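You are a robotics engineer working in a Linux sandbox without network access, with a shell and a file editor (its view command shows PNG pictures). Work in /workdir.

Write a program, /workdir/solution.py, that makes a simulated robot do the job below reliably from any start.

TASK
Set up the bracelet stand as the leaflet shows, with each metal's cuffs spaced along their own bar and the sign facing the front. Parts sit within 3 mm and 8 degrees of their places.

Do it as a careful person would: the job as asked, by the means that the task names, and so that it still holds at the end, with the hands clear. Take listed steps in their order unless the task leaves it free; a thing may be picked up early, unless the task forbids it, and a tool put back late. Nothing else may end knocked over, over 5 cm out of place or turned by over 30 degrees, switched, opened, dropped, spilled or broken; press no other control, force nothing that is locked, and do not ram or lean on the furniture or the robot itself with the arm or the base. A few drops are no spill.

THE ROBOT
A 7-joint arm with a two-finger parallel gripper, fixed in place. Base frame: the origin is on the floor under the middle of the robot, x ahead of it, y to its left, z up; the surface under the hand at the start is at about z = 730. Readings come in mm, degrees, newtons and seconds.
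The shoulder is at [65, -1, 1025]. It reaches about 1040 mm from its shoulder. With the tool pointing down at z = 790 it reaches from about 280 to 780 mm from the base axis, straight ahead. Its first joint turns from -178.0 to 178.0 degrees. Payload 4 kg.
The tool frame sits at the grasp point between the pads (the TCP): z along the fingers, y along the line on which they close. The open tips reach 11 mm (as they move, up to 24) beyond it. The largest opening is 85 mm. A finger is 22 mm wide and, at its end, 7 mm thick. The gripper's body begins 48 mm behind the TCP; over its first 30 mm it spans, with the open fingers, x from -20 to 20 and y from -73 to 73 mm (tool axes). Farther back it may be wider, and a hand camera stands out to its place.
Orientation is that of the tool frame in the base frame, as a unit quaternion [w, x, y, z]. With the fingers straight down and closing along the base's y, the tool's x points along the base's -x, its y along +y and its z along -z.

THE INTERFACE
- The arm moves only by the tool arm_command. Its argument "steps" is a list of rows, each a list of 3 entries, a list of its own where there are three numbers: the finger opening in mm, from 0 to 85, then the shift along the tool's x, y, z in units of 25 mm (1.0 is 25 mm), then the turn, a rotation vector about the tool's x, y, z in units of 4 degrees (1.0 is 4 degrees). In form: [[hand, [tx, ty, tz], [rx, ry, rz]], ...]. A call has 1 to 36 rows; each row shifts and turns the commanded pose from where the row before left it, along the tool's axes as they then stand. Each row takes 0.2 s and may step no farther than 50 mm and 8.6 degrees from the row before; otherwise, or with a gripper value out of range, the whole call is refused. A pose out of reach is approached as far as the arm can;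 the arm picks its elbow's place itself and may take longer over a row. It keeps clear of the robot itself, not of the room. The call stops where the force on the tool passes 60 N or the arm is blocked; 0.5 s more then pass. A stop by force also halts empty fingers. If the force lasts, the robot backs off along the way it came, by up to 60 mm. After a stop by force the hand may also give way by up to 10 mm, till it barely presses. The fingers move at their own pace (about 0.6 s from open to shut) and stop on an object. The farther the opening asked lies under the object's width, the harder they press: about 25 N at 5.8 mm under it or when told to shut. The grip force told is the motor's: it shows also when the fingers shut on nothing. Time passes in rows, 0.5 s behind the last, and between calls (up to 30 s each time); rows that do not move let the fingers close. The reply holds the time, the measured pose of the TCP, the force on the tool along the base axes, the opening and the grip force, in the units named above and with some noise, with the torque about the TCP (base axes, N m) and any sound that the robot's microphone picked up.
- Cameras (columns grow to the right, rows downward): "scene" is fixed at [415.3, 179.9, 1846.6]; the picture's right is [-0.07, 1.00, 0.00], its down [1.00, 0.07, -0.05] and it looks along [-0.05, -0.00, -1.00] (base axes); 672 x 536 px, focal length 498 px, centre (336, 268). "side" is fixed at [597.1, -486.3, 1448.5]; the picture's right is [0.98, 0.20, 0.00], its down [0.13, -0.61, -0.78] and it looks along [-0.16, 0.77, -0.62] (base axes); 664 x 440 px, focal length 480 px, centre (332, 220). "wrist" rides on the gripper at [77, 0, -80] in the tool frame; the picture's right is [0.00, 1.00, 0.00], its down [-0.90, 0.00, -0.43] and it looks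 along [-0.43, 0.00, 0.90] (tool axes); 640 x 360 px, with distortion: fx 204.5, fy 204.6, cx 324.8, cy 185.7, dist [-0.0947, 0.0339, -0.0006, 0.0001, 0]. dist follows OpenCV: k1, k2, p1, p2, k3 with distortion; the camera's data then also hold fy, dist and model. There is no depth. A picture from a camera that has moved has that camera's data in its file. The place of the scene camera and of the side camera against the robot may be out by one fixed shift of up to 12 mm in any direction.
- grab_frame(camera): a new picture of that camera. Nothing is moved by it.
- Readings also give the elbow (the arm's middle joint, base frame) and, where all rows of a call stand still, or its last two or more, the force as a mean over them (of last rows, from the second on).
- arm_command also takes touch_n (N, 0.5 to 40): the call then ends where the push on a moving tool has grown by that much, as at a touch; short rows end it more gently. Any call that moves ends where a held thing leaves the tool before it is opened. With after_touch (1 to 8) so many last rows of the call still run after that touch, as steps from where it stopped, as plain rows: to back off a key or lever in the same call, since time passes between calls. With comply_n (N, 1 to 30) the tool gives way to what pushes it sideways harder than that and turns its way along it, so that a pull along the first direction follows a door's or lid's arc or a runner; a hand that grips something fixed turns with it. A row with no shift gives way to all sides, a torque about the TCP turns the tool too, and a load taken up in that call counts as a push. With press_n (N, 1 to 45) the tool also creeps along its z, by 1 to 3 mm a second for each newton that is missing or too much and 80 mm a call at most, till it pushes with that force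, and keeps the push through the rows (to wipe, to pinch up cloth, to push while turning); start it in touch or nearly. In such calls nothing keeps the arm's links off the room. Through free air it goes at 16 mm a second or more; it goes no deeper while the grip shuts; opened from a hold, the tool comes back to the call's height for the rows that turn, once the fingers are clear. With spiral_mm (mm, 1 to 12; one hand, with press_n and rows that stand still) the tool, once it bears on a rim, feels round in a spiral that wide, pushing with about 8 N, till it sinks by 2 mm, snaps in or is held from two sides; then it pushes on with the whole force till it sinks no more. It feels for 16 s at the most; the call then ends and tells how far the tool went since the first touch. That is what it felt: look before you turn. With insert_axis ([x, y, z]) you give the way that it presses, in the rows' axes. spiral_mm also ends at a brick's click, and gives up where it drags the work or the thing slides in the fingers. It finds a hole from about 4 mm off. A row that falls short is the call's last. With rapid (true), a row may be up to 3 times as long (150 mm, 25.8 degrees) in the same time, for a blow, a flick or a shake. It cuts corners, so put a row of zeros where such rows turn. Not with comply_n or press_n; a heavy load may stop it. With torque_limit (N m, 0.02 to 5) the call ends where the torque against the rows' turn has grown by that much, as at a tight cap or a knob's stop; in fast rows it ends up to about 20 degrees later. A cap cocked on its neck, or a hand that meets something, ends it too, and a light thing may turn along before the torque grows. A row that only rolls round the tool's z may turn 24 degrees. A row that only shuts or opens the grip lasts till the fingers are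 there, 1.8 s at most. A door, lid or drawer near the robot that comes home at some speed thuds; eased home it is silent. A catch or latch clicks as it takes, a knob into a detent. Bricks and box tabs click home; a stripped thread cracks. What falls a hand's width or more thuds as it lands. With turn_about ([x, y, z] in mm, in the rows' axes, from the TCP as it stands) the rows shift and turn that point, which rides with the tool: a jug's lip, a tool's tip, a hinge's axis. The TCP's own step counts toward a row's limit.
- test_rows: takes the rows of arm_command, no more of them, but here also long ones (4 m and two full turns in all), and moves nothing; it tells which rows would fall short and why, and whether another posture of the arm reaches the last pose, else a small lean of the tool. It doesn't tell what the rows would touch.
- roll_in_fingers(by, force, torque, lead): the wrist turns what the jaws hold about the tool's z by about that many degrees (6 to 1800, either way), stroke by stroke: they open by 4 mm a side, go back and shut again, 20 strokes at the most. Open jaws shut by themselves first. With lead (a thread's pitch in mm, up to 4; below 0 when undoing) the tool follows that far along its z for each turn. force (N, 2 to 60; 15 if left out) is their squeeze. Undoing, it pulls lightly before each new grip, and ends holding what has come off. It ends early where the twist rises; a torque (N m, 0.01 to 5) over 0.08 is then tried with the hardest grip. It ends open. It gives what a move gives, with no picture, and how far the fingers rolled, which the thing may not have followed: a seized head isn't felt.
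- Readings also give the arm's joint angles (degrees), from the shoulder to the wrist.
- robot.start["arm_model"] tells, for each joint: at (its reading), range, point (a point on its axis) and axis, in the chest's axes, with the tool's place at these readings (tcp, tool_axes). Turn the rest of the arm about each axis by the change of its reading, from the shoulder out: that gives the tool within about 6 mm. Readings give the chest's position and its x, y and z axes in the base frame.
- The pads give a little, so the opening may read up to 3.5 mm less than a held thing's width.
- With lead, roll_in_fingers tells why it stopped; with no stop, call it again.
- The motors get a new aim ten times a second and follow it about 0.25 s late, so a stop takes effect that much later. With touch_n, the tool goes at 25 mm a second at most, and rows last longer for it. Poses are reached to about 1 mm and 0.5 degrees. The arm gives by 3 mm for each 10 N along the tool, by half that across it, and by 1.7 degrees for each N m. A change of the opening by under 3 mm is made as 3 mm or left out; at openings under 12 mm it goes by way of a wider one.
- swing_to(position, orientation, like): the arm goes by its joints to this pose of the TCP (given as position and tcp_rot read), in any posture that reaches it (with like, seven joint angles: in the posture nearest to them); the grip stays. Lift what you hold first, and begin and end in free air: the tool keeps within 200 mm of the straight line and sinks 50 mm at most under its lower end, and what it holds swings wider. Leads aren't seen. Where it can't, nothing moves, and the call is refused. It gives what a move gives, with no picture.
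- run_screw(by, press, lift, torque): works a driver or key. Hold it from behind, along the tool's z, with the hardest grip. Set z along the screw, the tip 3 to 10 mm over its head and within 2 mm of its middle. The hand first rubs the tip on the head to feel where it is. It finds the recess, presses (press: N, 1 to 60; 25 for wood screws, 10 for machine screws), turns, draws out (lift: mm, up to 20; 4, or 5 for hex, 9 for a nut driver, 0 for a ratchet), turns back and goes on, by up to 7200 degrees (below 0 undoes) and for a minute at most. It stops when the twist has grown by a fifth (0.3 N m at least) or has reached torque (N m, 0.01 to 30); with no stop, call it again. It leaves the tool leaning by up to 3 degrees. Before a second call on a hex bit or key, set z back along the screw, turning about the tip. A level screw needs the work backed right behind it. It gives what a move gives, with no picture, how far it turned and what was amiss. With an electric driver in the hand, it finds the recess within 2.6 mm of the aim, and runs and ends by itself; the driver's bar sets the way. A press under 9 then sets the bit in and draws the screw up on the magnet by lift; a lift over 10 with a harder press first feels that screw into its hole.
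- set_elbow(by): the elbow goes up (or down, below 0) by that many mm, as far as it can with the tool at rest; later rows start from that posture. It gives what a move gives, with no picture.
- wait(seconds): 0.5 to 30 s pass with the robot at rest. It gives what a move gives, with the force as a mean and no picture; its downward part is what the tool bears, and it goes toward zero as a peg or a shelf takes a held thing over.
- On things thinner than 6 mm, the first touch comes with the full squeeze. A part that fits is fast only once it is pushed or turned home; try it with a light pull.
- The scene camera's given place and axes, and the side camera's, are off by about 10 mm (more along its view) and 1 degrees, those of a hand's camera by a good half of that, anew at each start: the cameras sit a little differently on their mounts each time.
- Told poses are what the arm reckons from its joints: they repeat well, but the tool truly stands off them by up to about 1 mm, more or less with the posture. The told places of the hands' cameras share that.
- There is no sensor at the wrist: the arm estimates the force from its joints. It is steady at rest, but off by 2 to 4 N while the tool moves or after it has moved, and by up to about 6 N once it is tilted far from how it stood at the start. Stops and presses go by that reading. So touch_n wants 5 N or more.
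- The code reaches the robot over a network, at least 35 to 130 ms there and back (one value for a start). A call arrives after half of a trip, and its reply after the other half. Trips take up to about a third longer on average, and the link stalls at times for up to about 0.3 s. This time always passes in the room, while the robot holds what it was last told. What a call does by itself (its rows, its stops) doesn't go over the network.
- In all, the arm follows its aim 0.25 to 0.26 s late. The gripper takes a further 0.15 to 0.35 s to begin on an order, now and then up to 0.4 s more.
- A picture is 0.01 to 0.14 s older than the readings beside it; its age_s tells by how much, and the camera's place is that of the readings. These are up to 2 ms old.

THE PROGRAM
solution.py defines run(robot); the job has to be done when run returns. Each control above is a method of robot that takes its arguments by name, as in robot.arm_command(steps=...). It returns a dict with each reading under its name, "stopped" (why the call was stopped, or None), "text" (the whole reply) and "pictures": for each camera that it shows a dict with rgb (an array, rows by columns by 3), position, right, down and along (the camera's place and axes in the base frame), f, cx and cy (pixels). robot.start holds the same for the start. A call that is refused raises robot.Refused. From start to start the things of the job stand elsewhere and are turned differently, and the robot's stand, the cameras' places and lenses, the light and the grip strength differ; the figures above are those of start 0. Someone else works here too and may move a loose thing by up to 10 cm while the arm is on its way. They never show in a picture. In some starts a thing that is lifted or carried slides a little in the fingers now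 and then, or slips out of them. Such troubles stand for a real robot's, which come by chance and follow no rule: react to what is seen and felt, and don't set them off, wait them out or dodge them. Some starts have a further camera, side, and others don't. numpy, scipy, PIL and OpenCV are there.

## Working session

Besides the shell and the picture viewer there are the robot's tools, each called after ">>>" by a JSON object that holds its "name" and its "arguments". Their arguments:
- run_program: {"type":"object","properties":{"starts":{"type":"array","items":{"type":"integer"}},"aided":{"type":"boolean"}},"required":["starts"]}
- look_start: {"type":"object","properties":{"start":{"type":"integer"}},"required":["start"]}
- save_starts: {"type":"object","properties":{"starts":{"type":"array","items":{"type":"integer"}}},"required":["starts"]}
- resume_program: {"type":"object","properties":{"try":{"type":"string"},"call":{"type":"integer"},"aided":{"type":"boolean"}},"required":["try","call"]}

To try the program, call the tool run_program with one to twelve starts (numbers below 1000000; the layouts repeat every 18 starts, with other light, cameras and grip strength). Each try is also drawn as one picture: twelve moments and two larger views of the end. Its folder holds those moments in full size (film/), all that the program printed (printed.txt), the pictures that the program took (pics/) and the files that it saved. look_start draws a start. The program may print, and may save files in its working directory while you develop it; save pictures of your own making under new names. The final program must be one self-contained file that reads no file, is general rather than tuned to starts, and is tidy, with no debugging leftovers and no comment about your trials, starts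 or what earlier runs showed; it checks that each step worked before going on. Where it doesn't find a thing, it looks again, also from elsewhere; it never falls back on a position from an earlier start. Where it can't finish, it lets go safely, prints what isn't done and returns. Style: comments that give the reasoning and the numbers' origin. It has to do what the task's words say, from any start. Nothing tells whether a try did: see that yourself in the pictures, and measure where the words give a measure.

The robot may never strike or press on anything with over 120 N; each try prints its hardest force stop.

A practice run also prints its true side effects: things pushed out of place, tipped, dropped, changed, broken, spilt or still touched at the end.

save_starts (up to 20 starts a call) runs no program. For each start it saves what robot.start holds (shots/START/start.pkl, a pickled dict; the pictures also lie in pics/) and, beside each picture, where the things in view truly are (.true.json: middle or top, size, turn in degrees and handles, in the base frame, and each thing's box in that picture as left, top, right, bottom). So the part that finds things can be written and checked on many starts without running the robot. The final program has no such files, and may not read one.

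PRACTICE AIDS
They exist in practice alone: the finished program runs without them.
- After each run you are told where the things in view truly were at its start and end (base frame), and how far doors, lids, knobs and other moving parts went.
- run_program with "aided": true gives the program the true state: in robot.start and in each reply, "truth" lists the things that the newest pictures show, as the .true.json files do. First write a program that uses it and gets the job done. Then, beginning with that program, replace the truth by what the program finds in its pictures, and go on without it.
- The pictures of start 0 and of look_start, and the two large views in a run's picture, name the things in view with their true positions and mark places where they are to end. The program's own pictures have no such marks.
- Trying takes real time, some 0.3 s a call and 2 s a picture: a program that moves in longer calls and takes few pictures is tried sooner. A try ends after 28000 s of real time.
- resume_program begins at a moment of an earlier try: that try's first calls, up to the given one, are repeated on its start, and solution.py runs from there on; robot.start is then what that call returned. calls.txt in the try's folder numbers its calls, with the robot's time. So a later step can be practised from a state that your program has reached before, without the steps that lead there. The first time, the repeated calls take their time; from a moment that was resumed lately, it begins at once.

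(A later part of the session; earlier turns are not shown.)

```bash
cd /workdir && cat src/d_arm.py src/e_bench.py
```

```text
# ---------------------------------------------------------------- the arm

class Arm:
    """Kinematics and motion, in the robot's frame."""

    def __init__(self, robot):
        self.robot, self.reading = robot, robot.start
        model = robot.start["arm_model"]
        chest = pose(robot.start["chest position"], np.transpose(robot.start["chest axes"]))
        self.zero, self.limits = np.array(model["at"]), np.array(model["range"])
        self.points = apply(chest, model["point"])
        self.axes = unit(np.array(model["axis"]) @ chest[:3, :3].T)
        axes = Rotation.from_matrix(np.transpose(model["tool_axes"])).as_matrix()
        self.tool_at_zero = chest @ pose(model["tcp"], axes)
        self.wrist_length = np.linalg.norm(self.points[5] - self.tool_at_zero[:3, 3])
        self.tool = pose(robot.start["position"], self.tool_at_zero[:3, :3])
        self.opening = 85

    @property
    def width(self):
        return self.reading["gripper_width"]

    def note(self, reading):
        w, x, y, z = reading["tcp_rot"]
        self.reading = reading
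        self.tool = pose(reading["position"], Rotation.from_quat([x, y, z, w]).as_matrix())

    def forward(self, joints):
        """The tool's pose at these joint angles, and a point and the direction of each axis."""
        T, points, axes = np.eye(4), [], []
        for point, axis, angle in zip(self.points, self.axes, joints - self.zero):
            points.append(apply(T, point))
            axes.append(T[:3, :3] @ axis)
            R = turn(axis, angle)[:3, :3]
            T = T @ pose(point - R @ point, R)
        return T @ self.tool_at_zero, np.array(points), np.array(axes)

    def solve(self, T):
        """Joint angles for T with the elbow up (third joint at zero), limits aside; or None."""
        wrist = apply(T, (0, 0, -self.wrist_length)) - self.points[0]
        swing = np.degrees(np.arctan2(wrist[1], wrist[0]))
        yaw = np.degrees(np.arctan2(T[1, 1], T[0, 1])) + 90
        joints, free = np.array([swing, 30, 0, 90, 0, 60, yaw - swing]), [0, 1, 3, 4, 5, 6]
        for _ in range(25):
            now, points, axes = self.forward(joints)
            spin = cv2.Rodrigues(T[:3, :3] @ now[:3, :3].T)[0].ravel()
            error = np.r_[T[:3, 3] - now[:3, 3], 300 * spin]
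            if np.linalg.norm(error) < 0.05:
                return (joints + 180) % 360 - 180
            J = np.vstack([np.cross(axes, now[:3, 3] - points).T, 300 * axes.T])[:, free]
            step = np.degrees(np.linalg.solve(J.T @ J + 50 * np.eye(6), J.T @ error))
            joints[free] += step * min(1, 25 / np.abs(step).max())
        return None

    def posture(self, T, spare=1):
        """Joint angles for T, if it is reached with that share of the usual room to the limits."""
        joints = self.solve(T)
        if joints is None:
            return None
        low, high = (self.limits + spare * np.outer([10, 10, 0, 0, 60, 6, 15], (1, -1))).T
        # Elbow and wrist stay bent: through a straight wrist the arm flips into another posture.
        low[3], low[5] = 22, 4 + spare * max(6, 0.2 * abs(joints[4]) - 2)
        high[3] -= 10 * max(spare - 1, 0)            # some places near the base need the elbow's full bend
        return joints if np.all((low <= joints) & (joints <= high)) else None

    def is_plain(self):
        joints = self.reading["joint angles"]
        return abs(joints[2]) < 45 and joints[5] > 0

    def azimuth(self):
        return np.degrees(np.arctan2(self.tool[1, 3], self.tool[0, 3]))

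    def face(self, azimuth):
        """Takes up a plain posture high over the table: elbow up, camera away from the base."""
        for radius, height, tilt in itertools.product((470, 530), (330, 390), (0, 15)):
            T = turn(Z, azimuth) @ shift(radius, 0, TABLE_HEIGHT + height) @ hand_down(0, tilt)
            x, y, z, w = Rotation.from_matrix(T[:3, :3]).as_quat().tolist()
            try:
                self.note(self.robot.swing_to(position=T[:3, 3].tolist(), orientation=[w, x, y, z],
                                              like=self.solve(T).tolist()))
            except self.robot.Refused:
                continue
            return not self.reading["stopped"]
        return False

    def send(self, poses, **options):
        """One row for each pose. Returns why the arm stopped on the way, or None.

        Rows start from the measured pose, which makes up for the friction that has left the tool
        some tenths of a mm beside its last aim.
        """
        for first in range(0, len(poses), 36):
            path = ([self.tool] + poses)[first:first + 37]
            twists = [to_twist(inverse(a) @ b) for a, b in zip(path, path[1:])]
            rows = [[self.opening, (t[:3] / 25).tolist(), (t[3:] / 4).tolist()] for t in twists]
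            self.note(self.robot.arm_command(steps=rows, **options))
            if self.reading["stopped"]:
                break
        return self.reading["stopped"]

    def follow(self, path, step, **options):
        """Goes through the poses of path by up to step mm a row, starting and ending gently."""
        path = [self.tool] + list(path)
        rows_needed = [max(d / step, a / min(7, step / 4), 1e-6)
                       for d, a in (apart(a, b) for a, b in zip(path, path[1:]))]
        marks = np.r_[0, np.cumsum(rows_needed)]
        ramp = 3 if step > 12 else 1
        count = next(n for n in itertools.count(1)
                     if sum(min(k + 1, n - k, ramp) for k in range(n)) >= marks[-1] * ramp)
        speeds = np.array([min(k + 1, count - k, ramp) for k in range(count)], float)
        poses = []
        for mark in np.cumsum(speeds) / speeds.sum() * marks[-1]:
            k = min(np.searchsorted(marks, mark), len(path) - 1) - 1
            poses.append(between(path[k], path[k + 1], (mark - marks[k]) / rows_needed[k]))
        return self.send(poses, **options)

    def raise_elbow(self):
        """Rows that turn the wrist let the elbow drift aside; the plans count on it being up."""
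        if abs(self.reading["joint angles"][2]) > 25:
            self.note(self.robot.set_elbow(by=60))

    def set_fingers(self, opening):
        self.opening = float(opening)
        return self.send([self.tool])


# ---------------------------------------------------------------- the bench

class Bench:
    """What is known of the table, and looks and moves in the stand's frame."""

    def __init__(self, robot):
        self.robot, self.arm = robot, Arm(robot)
        self.told_mount = inverse(self.arm.tool) @ told_pose(robot.start["pictures"]["wrist"])
        self.mount_error = np.eye(4)
        self.frame = self.surveyed_frame = None      # the stand's frame in the robot's
        self.things = []
        self.held = self.grip = None                 # the part in the fingers, and how it was taken
        self.in_hand = self.as_seen = None           # its pose in the tool, and as the camera has it
        self.load = self.way_out = None              # points that it takes up; the tool's first path

    @property
    def tool(self):
        return inverse(self.frame) @ self.arm.tool

    @property
    def mount(self):
        return self.told_mount @ self.mount_error

    def parts(self):
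        return [thing for thing in self.things if isinstance(thing, Part)]

    def solids(self, but=()):
        """The solids of all loose things whose places are known."""
        if self.held:
            self.held.T = self.tool @ self.in_hand
        return [s for thing in self.things if thing not in but for s in thing.solids()]

    def obstacles(self, but=()):
        return self.solids(but) + FIXTURES.solids + SURROUNDINGS

    def hazards(self):
        """What the travelling hand keeps clear of: a lost part may stand anywhere on the table."""
        heights = [min(2 * thing.shape.radius, 150) for thing in self.things if thing.lost]
        layer = [box((0, 0, MAT_Z), (3000, 3000, 2 * max(heights)))] if heights else []
        return self.obstacles([self.held]) + layer

    # ------------------------------------------------------------ looking

    def picture(self, camera="wrist"):
        picture = self.robot.grab_frame(camera=camera)["pictures"][camera]
        if camera == "wrist":                        # fresher than the reading after the last move
            self.arm.tool = told_pose(picture) @ inverse(self.told_mount)
        return picture

    def view(self, picture, tool=None):
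        """The hand camera's picture in the stand's frame; with tool, the view it would have there."""
        if tool is None:
            tool = inverse(self.frame) @ told_pose(picture) @ inverse(self.told_mount)
        fingers = [s.moved(tool) for s in hand_solids(round(self.arm.width))]
        return View(picture, tool @ self.mount, fingers)

    def look(self):
        """Takes a picture, and sets the frame right for this spot by the fixed things in it.

        The tool truly stands up to 1 mm off its told pose, and differently in each posture.
        """
        picture = self.picture()
        self.frame = self.surveyed_frame
        T = fit(FIXTURES, np.eye(4), [self.view(picture)], self.solids(),
                (0.7, 0.7, 0.7, 0.1, 0.1, 0.1), self.tool, (3, 2, 1.5))[0]
        self.frame = self.surveyed_frame @ T
        return self.view(picture)

    def viewpoint(self, target, distance, yaw, tilt=0):
        """The tool's pose that has the target a little over the picture's middle, off the fingers."""
        T = hand_down(yaw, tilt)
        return pose(target - apply(T @ self.mount, distance * unit(np.array([0, -0.15, 1])))) @ T

    def calibrate(self, pictures, mount_too=True):
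        """Finds the frame and the camera's error on its mount together, from the fixed things.

        Each picture may also be off by a shift of its own, the arm's error in that posture.
        Returns the share of the edge points that ended on edges.
        """
        count = len(pictures)
        mount = np.repeat((8, 1) if mount_too else (0.01, 0.01), 3)
        sigma = np.r_[20, 20, 3, 0.1, 0.1, 3, mount, np.full(3 * count, 0.4)]
        unknown, start, mount_start = np.zeros(len(sigma)), self.surveyed_frame, self.mount_error
        self.frame = start
        for reach in (12, 9, 6, 4, 2.5, 1.5, 1.5):
            gains, offsets, seen = [], [], 0
            for k, picture in enumerate(pictures):
                view = self.view(picture)
                view.camera = shift(*-unknown[12 + 3 * k:15 + 3 * k]) @ view.camera
                rows = view.outline(FIXTURES, np.eye(4))
                rows = rows[view.unhidden(rows[:, :3], self.solids() + FIXTURES.solids)]
                found, offset, gain = view.match(rows, reach)
                points, gain = rows[found, :3], gain[found]
                gains.append(np.hstack([twist_gain(points, gain, np.eye(4)),
                                        -twist_gain(points, gain, view.camera),
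                                        np.kron(np.eye(count)[k], gain)]))
                offsets.append(offset[found])
                seen += len(rows)
            offsets = np.concatenate(offsets)
            unknown += robust_step(np.vstack(gains), offsets, sigma, unknown, reach)
            self.frame = self.surveyed_frame = start @ from_twist(unknown[:6])
            self.mount_error = mount_start @ from_twist(unknown[6:12])
        return np.sum(np.abs(offsets) < 1) / max(seen, 1)

    # ------------------------------------------------------------ moving

    def posture(self, T, spare=1):
        return self.arm.posture(self.frame @ T, spare)

    def room(self, poses, opening, obstacles, load=(), spacing=8, enough=20):
        """The least clearance of the hand, and of the points that it carries, at these poses."""
        points = np.vstack([hand_skin(round(opening), spacing), *load])
        for T in poses:
            enough = clearance(apply(T, points), obstacles, enough)
        return enough

    def fingers_hold(self, grip):
        """The pads give, so that the opening reads up to 3.5 mm less than what they hold."""
        gone = "left the tool" in (self.arm.reading["stopped"] or "")
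        return not gone and -4.5 < self.arm.width - grip.width < 2

    def move(self, path, step, touch=None):
        """Goes through the poses of path; with touch (N), returns whether it met something.

        The force is only an estimate, and a part that has wedged often comes free as the hand
        gives way. So a touch counts only if it comes again.
        """
        options = {"touch_n": touch} if touch else {}
        path = [self.arm.tool] + [self.frame @ T for T in path]
        stopped = self.arm.follow(path[1:], step, **options)
        if stopped and touch and (not self.held or self.fingers_hold(self.grip)):
            log('  touch', self.tool[:3, 3], self.arm.reading['ft_force'])  # DBG
            stopped = self.arm.follow(rest_of(path, self.arm.tool), min(step, 3), **options)
        if self.held and not self.fingers_hold(self.grip):
            part, self.held = self.held, None
            part.T, part.lost = self.tool @ self.in_hand, True
            raise Trouble(f"the {part.name} slipped out of the fingers")
        if stopped and not touch:
            raise Trouble(f"the arm stopped on its way: {stopped}")
        return bool(stopped)

    def raised(self, T, height):
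        """T lifted to that height, or as near it as the arm reaches, and the joint angles there.

        Far out, the arm gets higher with the fingers pointing outwards.
        """
        lift, origin = max(height - T[2, 3], 0), pose(T[:3, 3])
        outwards = unit(np.cross(T[:3, 3] - inverse(self.frame)[:3, 3], Z))
        for less, tilt in itertools.product(np.arange(0, lift, 15), (0, 8, 16, 24)):
            if tilt < (lift - less) / 2:
                lifted = up(lift - less) @ origin @ turn(outwards, tilt) @ inverse(origin) @ T
                joints = self.posture(lifted, spare=0.3)
                if joints is not None:
                    return lifted, joints
        return T, self.arm.solve(self.frame @ T)

    def route(self, goal, opening):
        """Up, across and down to goal: the lowest such way that is clear, or None.

        The way across is even in the joint angles, so the wrist never turns the wrong way round.
        Empty fingers change to the opening on it, so they need room both before and after that.
        """
        obstacles = self.hazards()
        openings, load = ([self.arm.width], [self.load]) if self.held else ([self.arm.width, opening], [])

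        def room_at(poses):
            return min(self.room(poses, width, obstacles, load) for width in openings)

        best = (5, None)                             # less room than 5 mm is no way at all
        for height in range(int(min(self.tool[2, 3], goal[2, 3])), 420, 15):
            (a, joints_a), (b, joints_b) = self.raised(self.tool, height), self.raised(goal, height)
            if joints_a is None or joints_b is None:
                break
            count = 2 + int(np.dot(apart(a, b), (1, 3)) / 20)
            across = [inverse(self.frame) @ self.arm.forward(joints)[0]
                      for joints in np.linspace(joints_a, joints_b, count)[1:-1]]
            room = room_at([a, b])
            if room > best[0]:
                room = min(room, room_at([a, *across]))
            if room > best[0]:
                best = (room, [a, *across, b, goal])
            if room >= 15:                           # covers the corners that the arm cuts
                break
        return best[1]

    def straighten(self):
        """Rows leave the posture to the arm. If it has left the plain one, it takes that up again."""
        if not self.arm.is_plain():
            log('  straighten', self.arm.reading['joint angles'])  # DBG
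            self.move([up(max(320 - self.tool[2, 3], 0)) @ self.tool], 30)
            self.arm.face(self.arm.azimuth())

    def travel(self, goal, opening=0):
        """Takes the hand to goal, with a halt over the start and over the goal."""
        for _ in range(2):
            self.straighten()
            route = self.route(goal, opening)
            if route is None:
                raise Trouble("there is no clear way for the hand")
            lifted, *across, _ = route
            step = 30 if self.held else 45
            if apart(lifted, self.tool)[0] > 3:
                self.move([lifted], step)
            self.arm.opening = float(opening)
            self.move(across, step)
            if apart(goal, self.tool)[0] > 3 and self.arm.is_plain():
                self.move([goal], step)
            self.arm.raise_elbow()
            if self.arm.is_plain() and apart(goal, self.tool)[0] < 8:
                return
        raise Trouble("the arm does not get to where it is needed")

    def visit(self, viewpoints):
        """Travels to the first of the viewpoints that it can get to; tells if there was one."""
        obstacles = self.hazards()
        clear = (T for T in viewpoints if self.posture(T, spare=1.5) is not None
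                 and self.room([up(height) @ T for height in (0, 40, 80)], 85, obstacles) > 15)
        for T in itertools.islice(clear, 6):
            try:
                self.travel(T, 85)
                return True
            except Trouble:
                log('  visit fails', T[:3, 3], self.arm.reading['stopped'])  # DBG
                if self.arm.reading["stopped"]:      # it met something that is not known: keep away
                    self.arm.follow([up(40) @ self.arm.tool], 12)
                    break
        return False
```

```bash
cd /workdir && cat src/c_vision.py | sed -n 1,175p; grep -n "CUFF" src/b_kit.py
```

```text
# ---------------------------------------------------------------- vision

def told_pose(picture):
    axes = np.column_stack([picture["right"], picture["down"], picture["along"]])
    return pose(picture["position"], Rotation.from_matrix(axes).as_matrix())


def sample(image, pixels):
    """The image at pixels, an array (..., 2) of any shape."""
    flat = np.clip(pixels.reshape(-1, 2), -9, 9999).astype(np.float32)
    grid = np.resize(flat, (len(flat) // 1024 + 1, 1024, 2))
    values = cv2.remap(image, grid, None, cv2.INTER_LINEAR, borderMode=cv2.BORDER_REPLICATE)
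    return values.reshape(-1, *image.shape[2:])[:len(flat)].reshape(pixels.shape[:-1] + image.shape[2:])


class View:
    """A picture with its camera's pose, and the fingers that stood in front of it."""

    def __init__(self, picture, camera, fingers=()):
        self.picture, self.camera, self.fingers = picture, camera, fingers
        self.image = cv2.GaussianBlur(picture["rgb"].astype(np.float32), (0, 0), 0.7)

    @property
    def eye(self):
        return self.camera[:3, 3]

    def project(self, points):
        """Pixels of the points, and whether they lie in the picture."""
        c = self.picture
        local = (points - self.eye) @ self.camera[:3, :3]
        depth = np.maximum(local[..., 2], 1e-3)
        x, y = local[..., 0] / depth, local[..., 1] / depth
        k1, k2, p1, p2, k3 = c.get("dist", np.zeros(5))
        r = x * x + y * y
        scale = 1 + r * (k1 + r * (k2 + r * k3))
        column = c["cx"] + c["f"] * (x * scale + 2 * p1 * x * y + p2 * (r + 2 * x * x))
        row = c["cy"] + c.get("fy", c["f"]) * (y * scale + 2 * p2 * x * y + p1 * (r + 2 * y * y))
        rows, columns = self.image.shape[:2]
        inside = (depth > 15) & (r < 3) & (column > 4) & (column < columns - 5)
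        return np.stack([column, row], -1), inside & (row > 4) & (row < rows - 5)

    def unhidden(self, points, solids, grow=-0.5):
        """Which points are in plain sight. Solids shrink a little so as not to hide their own edges."""
        free = self.project(points)[1]
        rays = unit(points - self.eye)
        for group, by in ((self.fingers, grow + 1.5), (solids, grow)):
            for solid in group:
                middle = solid.T[:3, 3] - self.eye
                aside = middle @ middle - np.maximum(rays @ middle, 0) ** 2
                test = free & (aside < (solid.radius + 2 * max(by, 0)) ** 2)
                if test.any():
                    free[test] = ~solid.hides(points[test], self.eye, by)
        return free

    def outline(self, shape, T):
        return moved_edges(T, shape.outline(apply(inverse(T), self.eye)))

    def across(self, rows):
        """Pixels of edge rows, and the directions along and across the edges in the picture."""
        pixels = self.project(rows[:, :3])[0]
        along = unit(self.project(rows[:, :3] + 0.2 * rows[:, 3:6])[0] - pixels)
        return pixels, along, along[:, ::-1] * (1, -1)

    def match(self, rows, reach):
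        """Seeks the colour step within reach pixels across each edge point.

        Returns whether one was found, how many pixels off it lies, and by how many pixels the
        point moves towards it for a mm along u, v and z.
        """
        pixels, along, normal = self.across(rows)
        steps = np.arange(-reach - 1, reach + 1.01, 0.25)
        line = pixels[:, None] + steps[:, None] * normal[:, None]
        profile = sum(sample(self.image, line + k * along[:, None]) for k in (-1, 0, 1)) / 3
        slope, steps = profile[:, 4:] - profile[:, :-4], steps[2:-2]
        strength = np.linalg.norm(slope, axis=2) * (rows[:, 13:] * slope[..., 0] >= 0)
        inner = strength[:, 2:-2]
        peaks = inner * (inner >= strength[:, 1:-3]) * (inner >= strength[:, 3:-1])
        best = (peaks * np.exp(-0.5 * (steps[2:-2] / reach) ** 2)).argmax(axis=1)
        each = np.arange(len(rows))
        a, b, c = (strength[each, best + k] for k in (0, 2, 4))
        offset = steps[best + 2] + 0.5 * np.clip(0.5 * (a - c) / np.minimum(a - 2 * b + c, -1e-6), -1, 1)
        gain = np.stack([((self.project(rows[:, :3] + 0.1 * axis)[0] - pixels) * normal).sum(axis=1)
                         for axis in (X, Y, Z)], axis=1) / 0.1
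        return peaks[each, best] > 5, offset, gain   # grain alone makes steps of up to about 4

    def explain(self, solids, plain=()):
        """Works out the edges that are left on the table when all that is known is blanked out:
        the solids as a whole, and of plain things, which others may lie on, only the outlines.

        Each pixel of field holds the edge's direction as cos and sin of twice its angle, scaled
        down where the edge is faint, and whether the pixel counts.
        """
        c, (height, width) = self.picture, self.image.shape[:2]
        lens = np.array([[c["f"], 0, c["cx"]], [0, c.get("fy", c["f"]), c["cy"]], [0, 0, 1]])
        grid = np.dstack(np.meshgrid(np.arange(0.5, width, 2), np.arange(0.5, height, 2)))
        rays = cv2.undistortPoints(grid.reshape(-1, 1, 2), lens, c.get("dist"))[:, 0]
        rays = np.c_[rays, np.ones(len(rays))] @ self.camera[:3, :3].T
        ends = self.eye + rays * (self.eye[2] - TABLE_Z) / np.maximum(-rays[:, 2:], 0.05)
        rim = over(TABLE, ends[:, 0], ends[:, 1], 5) & ~over(TABLE, ends[:, 0], ends[:, 1], -3)
        counts = self.unhidden(ends, solids, 1.5) & ~rim
        counts = cv2.resize(counts.reshape(grid.shape[:2]).astype(np.uint8), (width, height),
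                            interpolation=cv2.INTER_NEAREST)
        counts = cv2.erode(counts, np.ones((3, 3)))
        r, g, b = np.moveaxis(self.image + 4, 2, 0)
        cloth = cv2.morphologyEx(np.uint8((b > 1.15 * g) & (b > 1.4 * r)), cv2.MORPH_CLOSE, np.ones((9, 9)))
        counts[cv2.dilate(cv2.erode(cloth, np.ones((3, 3))), np.ones((9, 9))) > 0] = 0
        for rows, half in [(FIXTURES.edges, 5)] + [(self.outline(t.shape, t.T), 2.5) for t in plain]:
            rows = rows[self.project(rows[:, :3])[1]]
            lines = [self.project(rows[:, :3] + by * rows[:, 3:6])[0] for by in (-half, half)]
            cv2.polylines(counts, list(np.stack(lines, 1).round().astype(np.int32)), False, 0, 3)
        fine, coarse = ([cv2.Sobel(image, cv2.CV_32F, *order, scale=1 / 8) for order in ((1, 0), (0, 1))]
                        for image in (self.image, cv2.GaussianBlur(self.image, (0, 0), 2.5)))
        energy, soft = (np.square(slopes).sum(axis=(0, 3)) for slopes in (fine, coarse))
        sharp = np.clip(1.6 * (1 - np.sqrt(soft / (energy + 1e-3))), 0, 1)   # shadows have soft edges
        dx, dy = fine
        field = np.dstack([(dx * dx - dy * dy).sum(axis=2), 2 * (dx * dy).sum(axis=2)])
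        field *= (sharp / (energy + 40))[..., None]
        self.field = np.dstack([field * counts[..., None], counts])

    def agreement(self, rows):
        """The summed agreement of the edges with the field, and how many of their points count."""
        pixels, _, normal = self.across(rows)
        doubled = np.c_[normal[:, 0] ** 2 - normal[:, 1] ** 2, 2 * normal[:, 0] * normal[:, 1]]
        field = sample(self.field, pixels)
        return np.array([(field[:, :2] * doubled).sum(), field[:, 2].sum()])

    def evidence(self, points, field):
        """Which points the field shows, and for those the six numbers that, multiplied with
        products(d, d), give the agreement of an edge that runs along d through the point."""
        pixels, shown = self.project(points)
        field = sample(field, pixels[shown])
        shown[shown] = field[:, 2] > 0.3
        field = field[field[:, 2] > 0.3]
        ray = unit(points[shown] - self.eye)
        x = unit(np.cross(self.camera[:3, 1], ray))
        y = np.cross(ray, x)
        form = field[:, :1] * (products(y, y) - products(x, x)) - 2 * field[:, 1:2] * products(x, y)
        return shown, form


def products(a, b):
    """The six entries of the symmetric product of vectors, scaled so that dot products hold."""
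    i, j = [0, 1, 2, 0, 0, 1], [0, 1, 2, 1, 2, 2]
    return (a[:, i] * b[:, j] + a[:, j] * b[:, i]) / np.sqrt([4, 4, 4, 2, 2, 2])


def twist_gain(points, gain, T):
    """Pixels per mm and per degree, for shifts along and turns about the axes of T."""
    lever = np.cross(points - T[:3, 3], gain)
    return np.c_[gain @ T[:3, :3], np.radians(lever @ T[:3, :3])]


def robust_step(gains, offsets, sigma, so_far, reach):
    """The step that best explains the offsets; sigma is how far each unknown may be from zero.

    Stray matches are weighted down. Errors along one edge are much alike, so a point counts as if
    it were good to one pixel only.
    """
    prior = 1 / np.square(sigma)
    step = np.zeros(len(prior))
    for scale in np.geomspace(reach, max(0.4, reach / 5), 6):
        weighted = gains.T / (1 + ((offsets - gains @ step) / scale) ** 2)
        step = np.linalg.solve(weighted @ gains + np.diag(prior), weighted @ offsets - prior * so_far)
    return step


def fit(shape, T, views, solids, sigma, axes=np.eye(4), reaches=None):
    """Moves the shape from T onto the edges in the views.

    sigma tells how far it may be off along and about axes (given in the shape's frame). Returns the
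    pose, the share of its visible edge points that lie on edges, and their number.
    """
    start = T @ axes
    if reaches is None:                              # pixels: close up, a mm makes about two
        reaches = [reach for reach in (6, 4, 2.5, 1.5) if reach <= 4 * max(sigma[:3])]
14:CUFF_RADIUS, CUFF_WALL, CUFF_WIDTH = 29, 1.8, 13
15:CUFF_PLACES = (-55, 0, 55)                           # along the bar, from the view "from above"
16:CUFF_METALS = ("copper", "brass", "aluminium")       # front to back, as the leaflet shows
52:    outline = np.vstack([arc(CUFF_RADIUS, 45), arc(CUFF_RADIUS - CUFF_WALL, 45)[::-1]])
53:    middle = arc(CUFF_RADIUS - CUFF_WALL / 2, 15)
54:    solids = [link(a, b, 1.2, CUFF_WIDTH) for a, b in zip(middle, middle[1:])]
55:    return Shape([prism_edges(outline, CUFF_WIDTH, creases=False)], solids, HALF_TURN)
100:SIDE, BAR, CUFF, POST, RING = side_shape(), bar_shape(), cuff_shape(), post_shape(), ring_shape()
```

```bash
cd /workdir && cat src/g_survey.py
```

```text
# ---------------------------------------------------------------- finding things

WORK_AREA = np.array([(-530, -180), (595, 405)])     # the table, as far back as the arm reaches
LETTERS = 0.015      # the brightness varies by about 0.05 over lettering, by under 0.01 on a blank face


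def near_views(bench, target, distance, yaw, tilt=0):
    """Viewpoints onto target, those most like the one asked for first."""
    choices = itertools.product(range(-180, 180, 15), range(-40, 50, 10), (0, 30, 60, 120, 180))
    for by, new_tilt, farther in sorted(choices, key=lambda c: abs(c[0]) / 2 + abs(c[1] - tilt) + c[2] / 2):
        yield bench.viewpoint(target, distance + farther, yaw + by, new_tilt)


def look_around(bench, target, distance, yaws):
    """Views of target from these sides, or from as near them as the arm gets."""
    views = []
    for yaw in yaws:
        if bench.visit(T for T in near_views(bench, target, distance, yaw, -15) if all(
                apart(T @ bench.mount, view.camera)[0] > distance / 4 for view in views)):
            views.append(bench.look())
    return views


def close_views(bench, part, T):
    return look_around(bench, apply(T, part.shape.middle), 125 + 0.7 * part.shape.radius, (90, 210, -30))


def find_stand(bench):
    """Sets the frame to some mm. Returns a picture from high over the base board."""
    arm, pictures = bench.arm, bench.robot.start["pictures"]
    frame = find_mat(pictures.values())
    if not any(arm.face(share * arm.azimuth()) for share in (1, 0.7, 0.3)):
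        raise Stuck("the arm does not get into its working posture")
    for azimuth in (0, 45, 0, -45):
        if frame is None and arm.face(azimuth):      # the arm may have hidden the mat: look past it
            frame = find_mat([bench.picture(camera) for camera in pictures])
    if frame is None:
        raise Stuck("the mat with the kit is not to be seen")
    bench.frame = bench.surveyed_frame = frame
    bench.visit(near_views(bench, BOARD[0], 430, 90))
    picture = bench.picture()
    closer = find_mat([picture])
    if closer is not None and apart(closer, frame)[0] < 60:
        bench.frame = bench.surveyed_frame = closer
    return picture


def tour(bench, aside=0):
    """Pictures of the whole work area. They differ widely in direction, which is what tells the
    camera's error on its mount from an error in the stand's place."""
    pictures = []
    for u, v, yaw, tilt in ((-240, 30, 90, 0), (-90, 150, 170, -10), (-20, -60, 180, -20),
                            (110, 170, 90, 30), (340, 170, 45, 20), (440, 20, 45, 25),
                            (250, -70, 0, -10)):
        if bench.visit(near_views(bench, (u + aside, v, MAT_Z), 270, yaw + aside, tilt)):
            pictures.append(bench.picture())
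    return pictures


def find_leaflet(bench, leaflet, views):
    """It stands behind the board, and the hand has to keep clear of it."""
    for view in views:
        view.explain(bench.solids([leaflet]))
    turns = [turn(Z, yaw) for yaw in range(-20, 21, 2)]
    fits = [fit(LEAFLET, T, views, [], (20, 20, 0.3, 1, 0.2, 4), reaches=(9, 6, 4, 2.5))
            for T in scan(LEAFLET, turns, views, [], (-90, 270, 100), (135, 455, 115), 5, 4)]
    leaflet.T = max(fits, key=lambda result: result[1])[0]


def refit(bench, part, views, T, sigma, **options):
    """Fits the part from T. Returns the pose, the share of its edge points that fit, their number."""
    return fit(part.shape, T, views, bench.solids([part]) + FIXTURES.solids, sigma, **options)


def settled(part, T):
    """T set exactly upright or flat on the ground, if it is that to within the error of a fit;
    else only lifted out of the ground, which shadows make a fit sink into."""
    def gap_under(T):
        points = apply(T, part.shape.skin)
        return np.min(points[:, 2] - ground(points[:, 0], points[:, 1], -2))

    axis, middle = T[:3, :3] @ part.axis, apply(T, part.shape.middle)
    off = (lean_of(axis) + 45) % 90 - 45
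    level = pose(middle) @ turn(unit(np.cross(axis, Z)), off) @ pose(-middle) @ T
    if -5 < gap_under(level) < 2.5 and abs(off) < 200 / part.shape.radius:
        return up(-gap_under(level)) @ level
    return up(-gap_under(T)) @ T if -5 < gap_under(T) < 0 else T


def candidates(bench, part, views, low, high, leans, count, guesses=()):
    """Poses with the part's middle between low and high, and their likeness, the best first."""
    shape, others = part.shape, bench.solids([part]) + FIXTURES.solids[2:]   # all but mat and board
    plain = [thing for thing in bench.things
             if thing.shape in (SIDE, BAR) and thing.shape is not shape and not thing.lost]
    for view in views:
        view.explain(bench.solids([part, *plain]) + FIXTURES.solids[2:], plain)
    spacing = np.clip(shape.radius / 13, 2.5, 5)
    fineness = 2 if guesses and shape.radius < 50 else 1     # a small part in a small space: that is cheap
    step = np.degrees(3 * spacing / shape.radius) / fineness
    turns = orientations(part.axis, leans, step, part.spins, part.stances)
    found, obstacles = [], bench.obstacles([part])
    thick = [solid for solid in obstacles if solid.half.min() > 4.5]
    for T in [*guesses, *scan(shape, turns, views, thick, low, high, spacing, count * fineness, fineness)]:
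        close, tried = nearest(views, apply(T, shape.middle), 5), [T]
        for reaches in ((1.6 * spacing, spacing, 2, 1.5), (2.5, 1.5))[:1 + (len(part.fine_spins) > 1)]:
            tried[-1] = max((tried[-1] @ turn(part.axis, spin) for spin in part.fine_spins),
                            key=lambda spun: likeness(shape, spun, close, []))
            tried.append(refit(bench, part, close, tried[-1], (4, 4, 4, 10, 10, 10), axes=pose(shape.middle),
                               reaches=reaches)[0])
        # It should touch something and reach into nothing; in a slot it is up to 9 mm inside the board.
        for T in tried:
            gap = abs(clearance(apply(T, shape.edges[:, :3]), obstacles))
            if gap < 9.5:
                found.append((T, likeness(shape, T, close, others) - 0.015 * max(gap - 2, 0)))
    found.sort(key=lambda result: -result[1])
    middles = [apply(T, shape.middle) for T, _ in found]
    return [result for k, result in enumerate(found)
            if all(np.linalg.norm(middles[k] - better) > 20 for better in middles[:k])]


def confirm(bench, part, T):
    """Looks closely from three sides. If the part is about at T, notes its pose and returns True."""
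    shape, middle, views = part.shape, apply(T, part.shape.middle), close_views(bench, part, T)
    groups = [[lean for lean in leans if abs(lean - lean_of(T[:3, :3] @ part.axis)) < 65] for leans in part.leans]
    found = [result for leans in groups if leans
             for result in candidates(bench, part, views, middle - 12, middle + 12, leans, 4, [T])]
    for T, _ in sorted(found, key=lambda result: -result[1])[:1]:
        others = bench.solids() + FIXTURES.solids[2:]
        fits = [refit(bench, part, views, T @ turn(part.axis, spin), (1, 1, 1, 8, 8, 8),
                      axes=pose(shape.middle), reaches=(3, 2, 1.5))[0] for spin in part.fine_spins]
        T = settled(part, max(fits, key=lambda spun: likeness(shape, spun, views, others)))
        share, alike = refit(bench, part, views, T, None, reaches=())[1], likeness(shape, T, views, others)
        log('  confirm', part.name, to_twist(T), round(share, 2), round(alike, 2), len(views), round(clearance(apply(T, shape.edges[:, :3]), bench.obstacles([part])), 1))  # DBG
        if share > part.good_fit and alike > max(0.2, part.unmistaken - share):
            if part.T is not None:
                T = min((T @ twin for twin in shape.twins), key=lambda twin: apart(twin, part.T)[1])
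            part.T, part.lost = T, False
            part.colour = tint(bench, part, T, views)
    return not part.lost


def search(bench, part, views, area, top=140):
    """Seeks the part in the views, first as it likely lies. Tells whether it was found."""
    doubtful = []
    for leans in part.leans:
        found = candidates(bench, part, views, (*area[0], TABLE_Z + 3), (*area[1], top), leans,
                           int(20 + part.shape.radius / 2))
        log('  search', part.name, leans, [(*apply(T, part.shape.middle).round().tolist(), round(float(a), 2)) for T, a in found[:4]])  # DBG
        likely = [T for T, alike in found[:2] if alike > 0.26]
        if any(confirm(bench, part, T) for T in likely):
            return True
        doubtful += [result for result in found[len(likely):] if result[1] > 0.1]
    doubtful.sort(key=lambda result: -result[1])
    return any(confirm(bench, part, T) for T, _ in doubtful[:3])


def take_stock(bench, spot):
    """Looks around a spot after a trouble, and finds the mat anew: it lies loose. Returns the views."""
    pictures = [view.picture for view in look_around(bench, (*spot[:2], 0), 300, (0, 90, 180, 270))]
    before = bench.surveyed_frame
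    share = bench.calibrate(pictures, mount_too=False)
    if share < 0.6:
        bench.surveyed_frame = find_mat(pictures)
        if bench.surveyed_frame is None or bench.calibrate(pictures, mount_too=False) < 0.6:
            bench.frame = bench.surveyed_frame = before
            raise Stuck("the mat is not where it was")
    log('  stock', round(share, 2), to_twist(inverse(before) @ bench.frame))  # DBG
    for thing in bench.things:
        if thing.T is not None and not over(MAT, *thing.T[:2, 3]):
            thing.T = inverse(bench.frame) @ before @ thing.T
    return [bench.view(picture) for picture in pictures]


def recheck(bench, views):
    """Notes the parts that the views, and then closer ones, show to have left their places."""
    def is_gone(part, shown_in):
        _, share, seen = refit(bench, part, shown_in, part.T, (0.7, 0.7, 0.7, 1, 1, 1))
        if seen > 60 and share < 0.8 * part.good_fit: log('  recheck', part.name, part.T[:3, 3], round(share, 2), seen)  # DBG
        return seen > 60 and share < 0.8 * part.good_fit

    for part in bench.parts():
        if not part.lost:
            part.lost = (is_gone(part, nearest(views, apply(part.T, part.shape.middle), 3))
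                         and is_gone(part, close_views(bench, part, part.T) or views))


def still_at(bench, part, T, views):
    """Whether the lost part is about at T after all, perhaps askew; notes its pose if so."""
    middle, leans = apply(T, part.shape.middle), lean_of(T[:3, :3] @ part.axis) + np.array([0, 7, -7, 14, -14])
    found = candidates(bench, part, views, middle - 25, middle + 25, leans, 12, [T])
    log('  still at', part.name, [(*apply(T, part.shape.middle).round().tolist(), round(float(a), 2)) for T, a in found[:2]])  # DBG
    return any(alike > 0.24 and confirm(bench, part, T) for T, alike in found[:1])


def find(bench, part):
    """Finds a lost part: where it last stood or was to go, around where it was lost, then anywhere."""
    if part.T is not None:
        spot, reach = apply(part.T, part.shape.middle), 150 + part.shape.radius / 2
        below = [T for T in part.aims[-1:] if np.linalg.norm((T - part.T)[:2, 3]) < 60]
        views = take_stock(bench, spot)
        found = (any(still_at(bench, part, T, views) for T in [part.stood_at, *below])
                 or search(bench, part, views, np.clip([spot[:2] - reach, spot[:2] + reach], *WORK_AREA))
                 or any(is_on_post(bench, part, T) for T in below))
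        recheck(bench, views)
        if found:
            return
    for aside in (40, -40):
        if search(bench, part, [bench.view(picture) for picture in tour(bench, aside)], WORK_AREA, 80):
            return
    raise Stuck(f"the {part.name} is nowhere to be seen")


def find_all(bench):
    """Finds all lost parts, the large ones first, as the hand has to stay over their height.

    Where they have the same shape, their metals tell which is which.
    """
    found = []
    for _ in range(12):
        lost = sorted((part for part in bench.things if part.lost), key=lambda part: -part.shape.radius)
        if not lost:
            break
        find(bench, lost[0])
        found.append(lost[0])
    else:
        raise Stuck("the parts do not stay where they are seen")
    for a, b in itertools.permutations(found, 2):
        if a.shape is b.shape and not any(tints is None for tints in (a.metal, b.metal, a.colour, b.colour)):
            if (a.metal - b.metal) @ (a.colour - b.colour) < 0:
                a.T, a.colour, b.T, b.colour = b.T, b.colour, a.T, a.colour


def tint(bench, part, T, views):
    """Logs of red over green and of green over blue where the part's outer wall is, if it is at T."""
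    if part.wall is None:
        return None
    points, colours = apply(T, part.wall), [np.zeros((0, 3))]
    outwards = unit(points - T[:3, 3])
    for view in nearest(views, T[:3, 3], 4):
        facing = (unit(view.eye - points) * outwards).sum(axis=1) > 0.3
        shown = points[facing & view.unhidden(points, bench.solids())]
        colours.append(sample(view.image, view.project(shown)[0]) + 4)
    colours = np.vstack(colours)
    colours = colours[colours.max(axis=1) < 250]     # highlights have no colour
    return np.median(np.log(colours[:, :2] / colours[:, 1:]), axis=0) if len(colours) > 4 else None


def low_look(bench, part, target, others, spread=32):
    """A list of the view onto target from 25 degrees over the table, and at least spread degrees
    from the other views; empty if the hand gets to no such place."""
    solids = [s for s in bench.solids([part]) + FIXTURES.solids[2:] if s.distance(target[None])[0] > 18]

    def viewpoints():
        for distance, tilt, yaw in itertools.product((130, 160, 200, 250), (-35, -25, -15), range(0, 360, 15)):
            eye, T = target + distance * heading(yaw, 25), hand_down(yaw, tilt)
            alike = (heading(yaw, 25) @ unit(view.eye - target) > np.cos(np.radians(spread)) for view in others)
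            if not any(alike) and not any(solid.hides(target[None], eye, 10)[0] for solid in solids):
                yield pose(eye - (T @ bench.mount)[:3, 3]) @ T

    return [bench.look()] if bench.visit(viewpoints()) else []


def is_on_post(bench, part, place):
    """Whether the part is a ring that has dropped onto the post; notes that place if so.

    Its edges lie too near the post's to tell, but from low down its colour does. The bare shaft is
    yellower by 0.1 at its foot than higher up, a brass ring by 0.5, a silver one by -0.1.
    """
    views = []
    for _ in range(2 if isinstance(part, Ring) and over(BOARD, *place[:2, 3]) else 0):
        views += low_look(bench, part, place[:3, 3], views)
        metal, wood = (tint(bench, part, T, views) for T in (place, shift(*HOLE, 34)))
        log('  on post', metal, wood, len(views))  # DBG
        if metal is not None and wood is not None and abs(metal[1] - wood[1] - 0.1) > 0.15:
            part.T, part.lost = place, False
            break
    return not part.lost


def turn_of_peg(bench, post):
    """Fits the square peg of the standing post, which shows under the flange only from low down.

    Tells whether its turn is beyond doubt. From one side alone, or from sides 45 degrees apart, a
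    square turned to the left looks much like one turned to the right.
    """
    views = []
    for _ in range(3):
        views += low_look(bench, post, post.T[:3, 3] - 7 * Z, views, spread=46)
    T, share, _ = refit(bench, post, views, post.T, post.play)
    if views and share < post.good_fit:
        post.lost = True
        raise Trouble("the post is not where it was")
    others = bench.solids([post]) + FIXTURES.solids + [s.moved(T) for s in POST.solids[1:]]
    fits = [fit(PEG, T @ turn(Z, yaw), views, others, (0.2, 0.2, 0.2, 0.1, 0.1, 6), reaches=(2.5, 1.5, 1.5))
            for yaw in range(0, 90, 10)]
    log('  peg', len(views), round(share, 2), [(round(float(to_twist(f[0])[5] % 90)), round(f[1] * f[2])) for f in fits])  # DBG
    best, share, seen = max(fits, key=lambda result: result[1] * result[2])
    post.T = pose(T[:3, 3], best[:3, :3])
    rivals = [result for result in fits if post.off(result[0])[1] > 20]
    return len(views) > 1 and all(rival[1] * rival[2] < 0.85 * share * seen for rival in rivals)


def lettering(bench, sign, T, views):
    """How much the brightness varies from letter to letter, on the two halves of the front that the
    sign would have at T; None if no view shows that face."""
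    x, z = np.meshgrid(np.arange(-50, 50.0), np.r_[10:18, 25:33])
    points = apply(T, np.dstack([x, np.full_like(x, -3), z]))
    best, variation = 0.25, None
    for view in views:
        shown = view.unhidden(points.reshape(-1, 3), bench.solids([sign]) + FIXTURES.solids)
        facing = shown.mean() * unit(view.eye - points[8, 50]) @ -T[:3, 1]
        if facing > best:
            patch = np.log(sample(view.image, view.project(points)[0]).sum(axis=2) + 10)
            detail = np.abs(cv2.blur(patch, (3, 3)) - cv2.blur(patch, (15, 3))) * shown.reshape(x.shape)
            best, variation = facing, [np.median(half) for half in np.split(detail, 2)]
    log('  lettering', round(best, 2), variation and np.round(variation, 4).tolist())  # DBG
    return variation


def read_sign(bench, sign):
    """Turns the sign's pose so that its lettering is at the front and in the upper half."""
    middle, back = pose(SIGN.middle), np.degrees(np.arctan2(sign.T[1, 1], sign.T[0, 1]))
    views = look_around(bench, apply(sign.T, SIGN.middle), 150, (back, back + 180))
    T, share, _ = refit(bench, sign, views, sign.T, sign.slack())
    if views and share < sign.good_fit:
        sign.lost = True
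        raise Trouble("the sign is not where it was")
    flipped = T @ turn(Z, 180)
    front, rear = (lettering(bench, sign, side, views) for side in (T, flipped))
    if (rear and max(rear) > LETTERS) or (front and max(front) < LETTERS and not rear):
        T, front = flipped, rear
    if front and front[0] > max(LETTERS, front[1]):
        T = T @ middle @ turn(Y, 180) @ inverse(middle)
    sign.T = T
```

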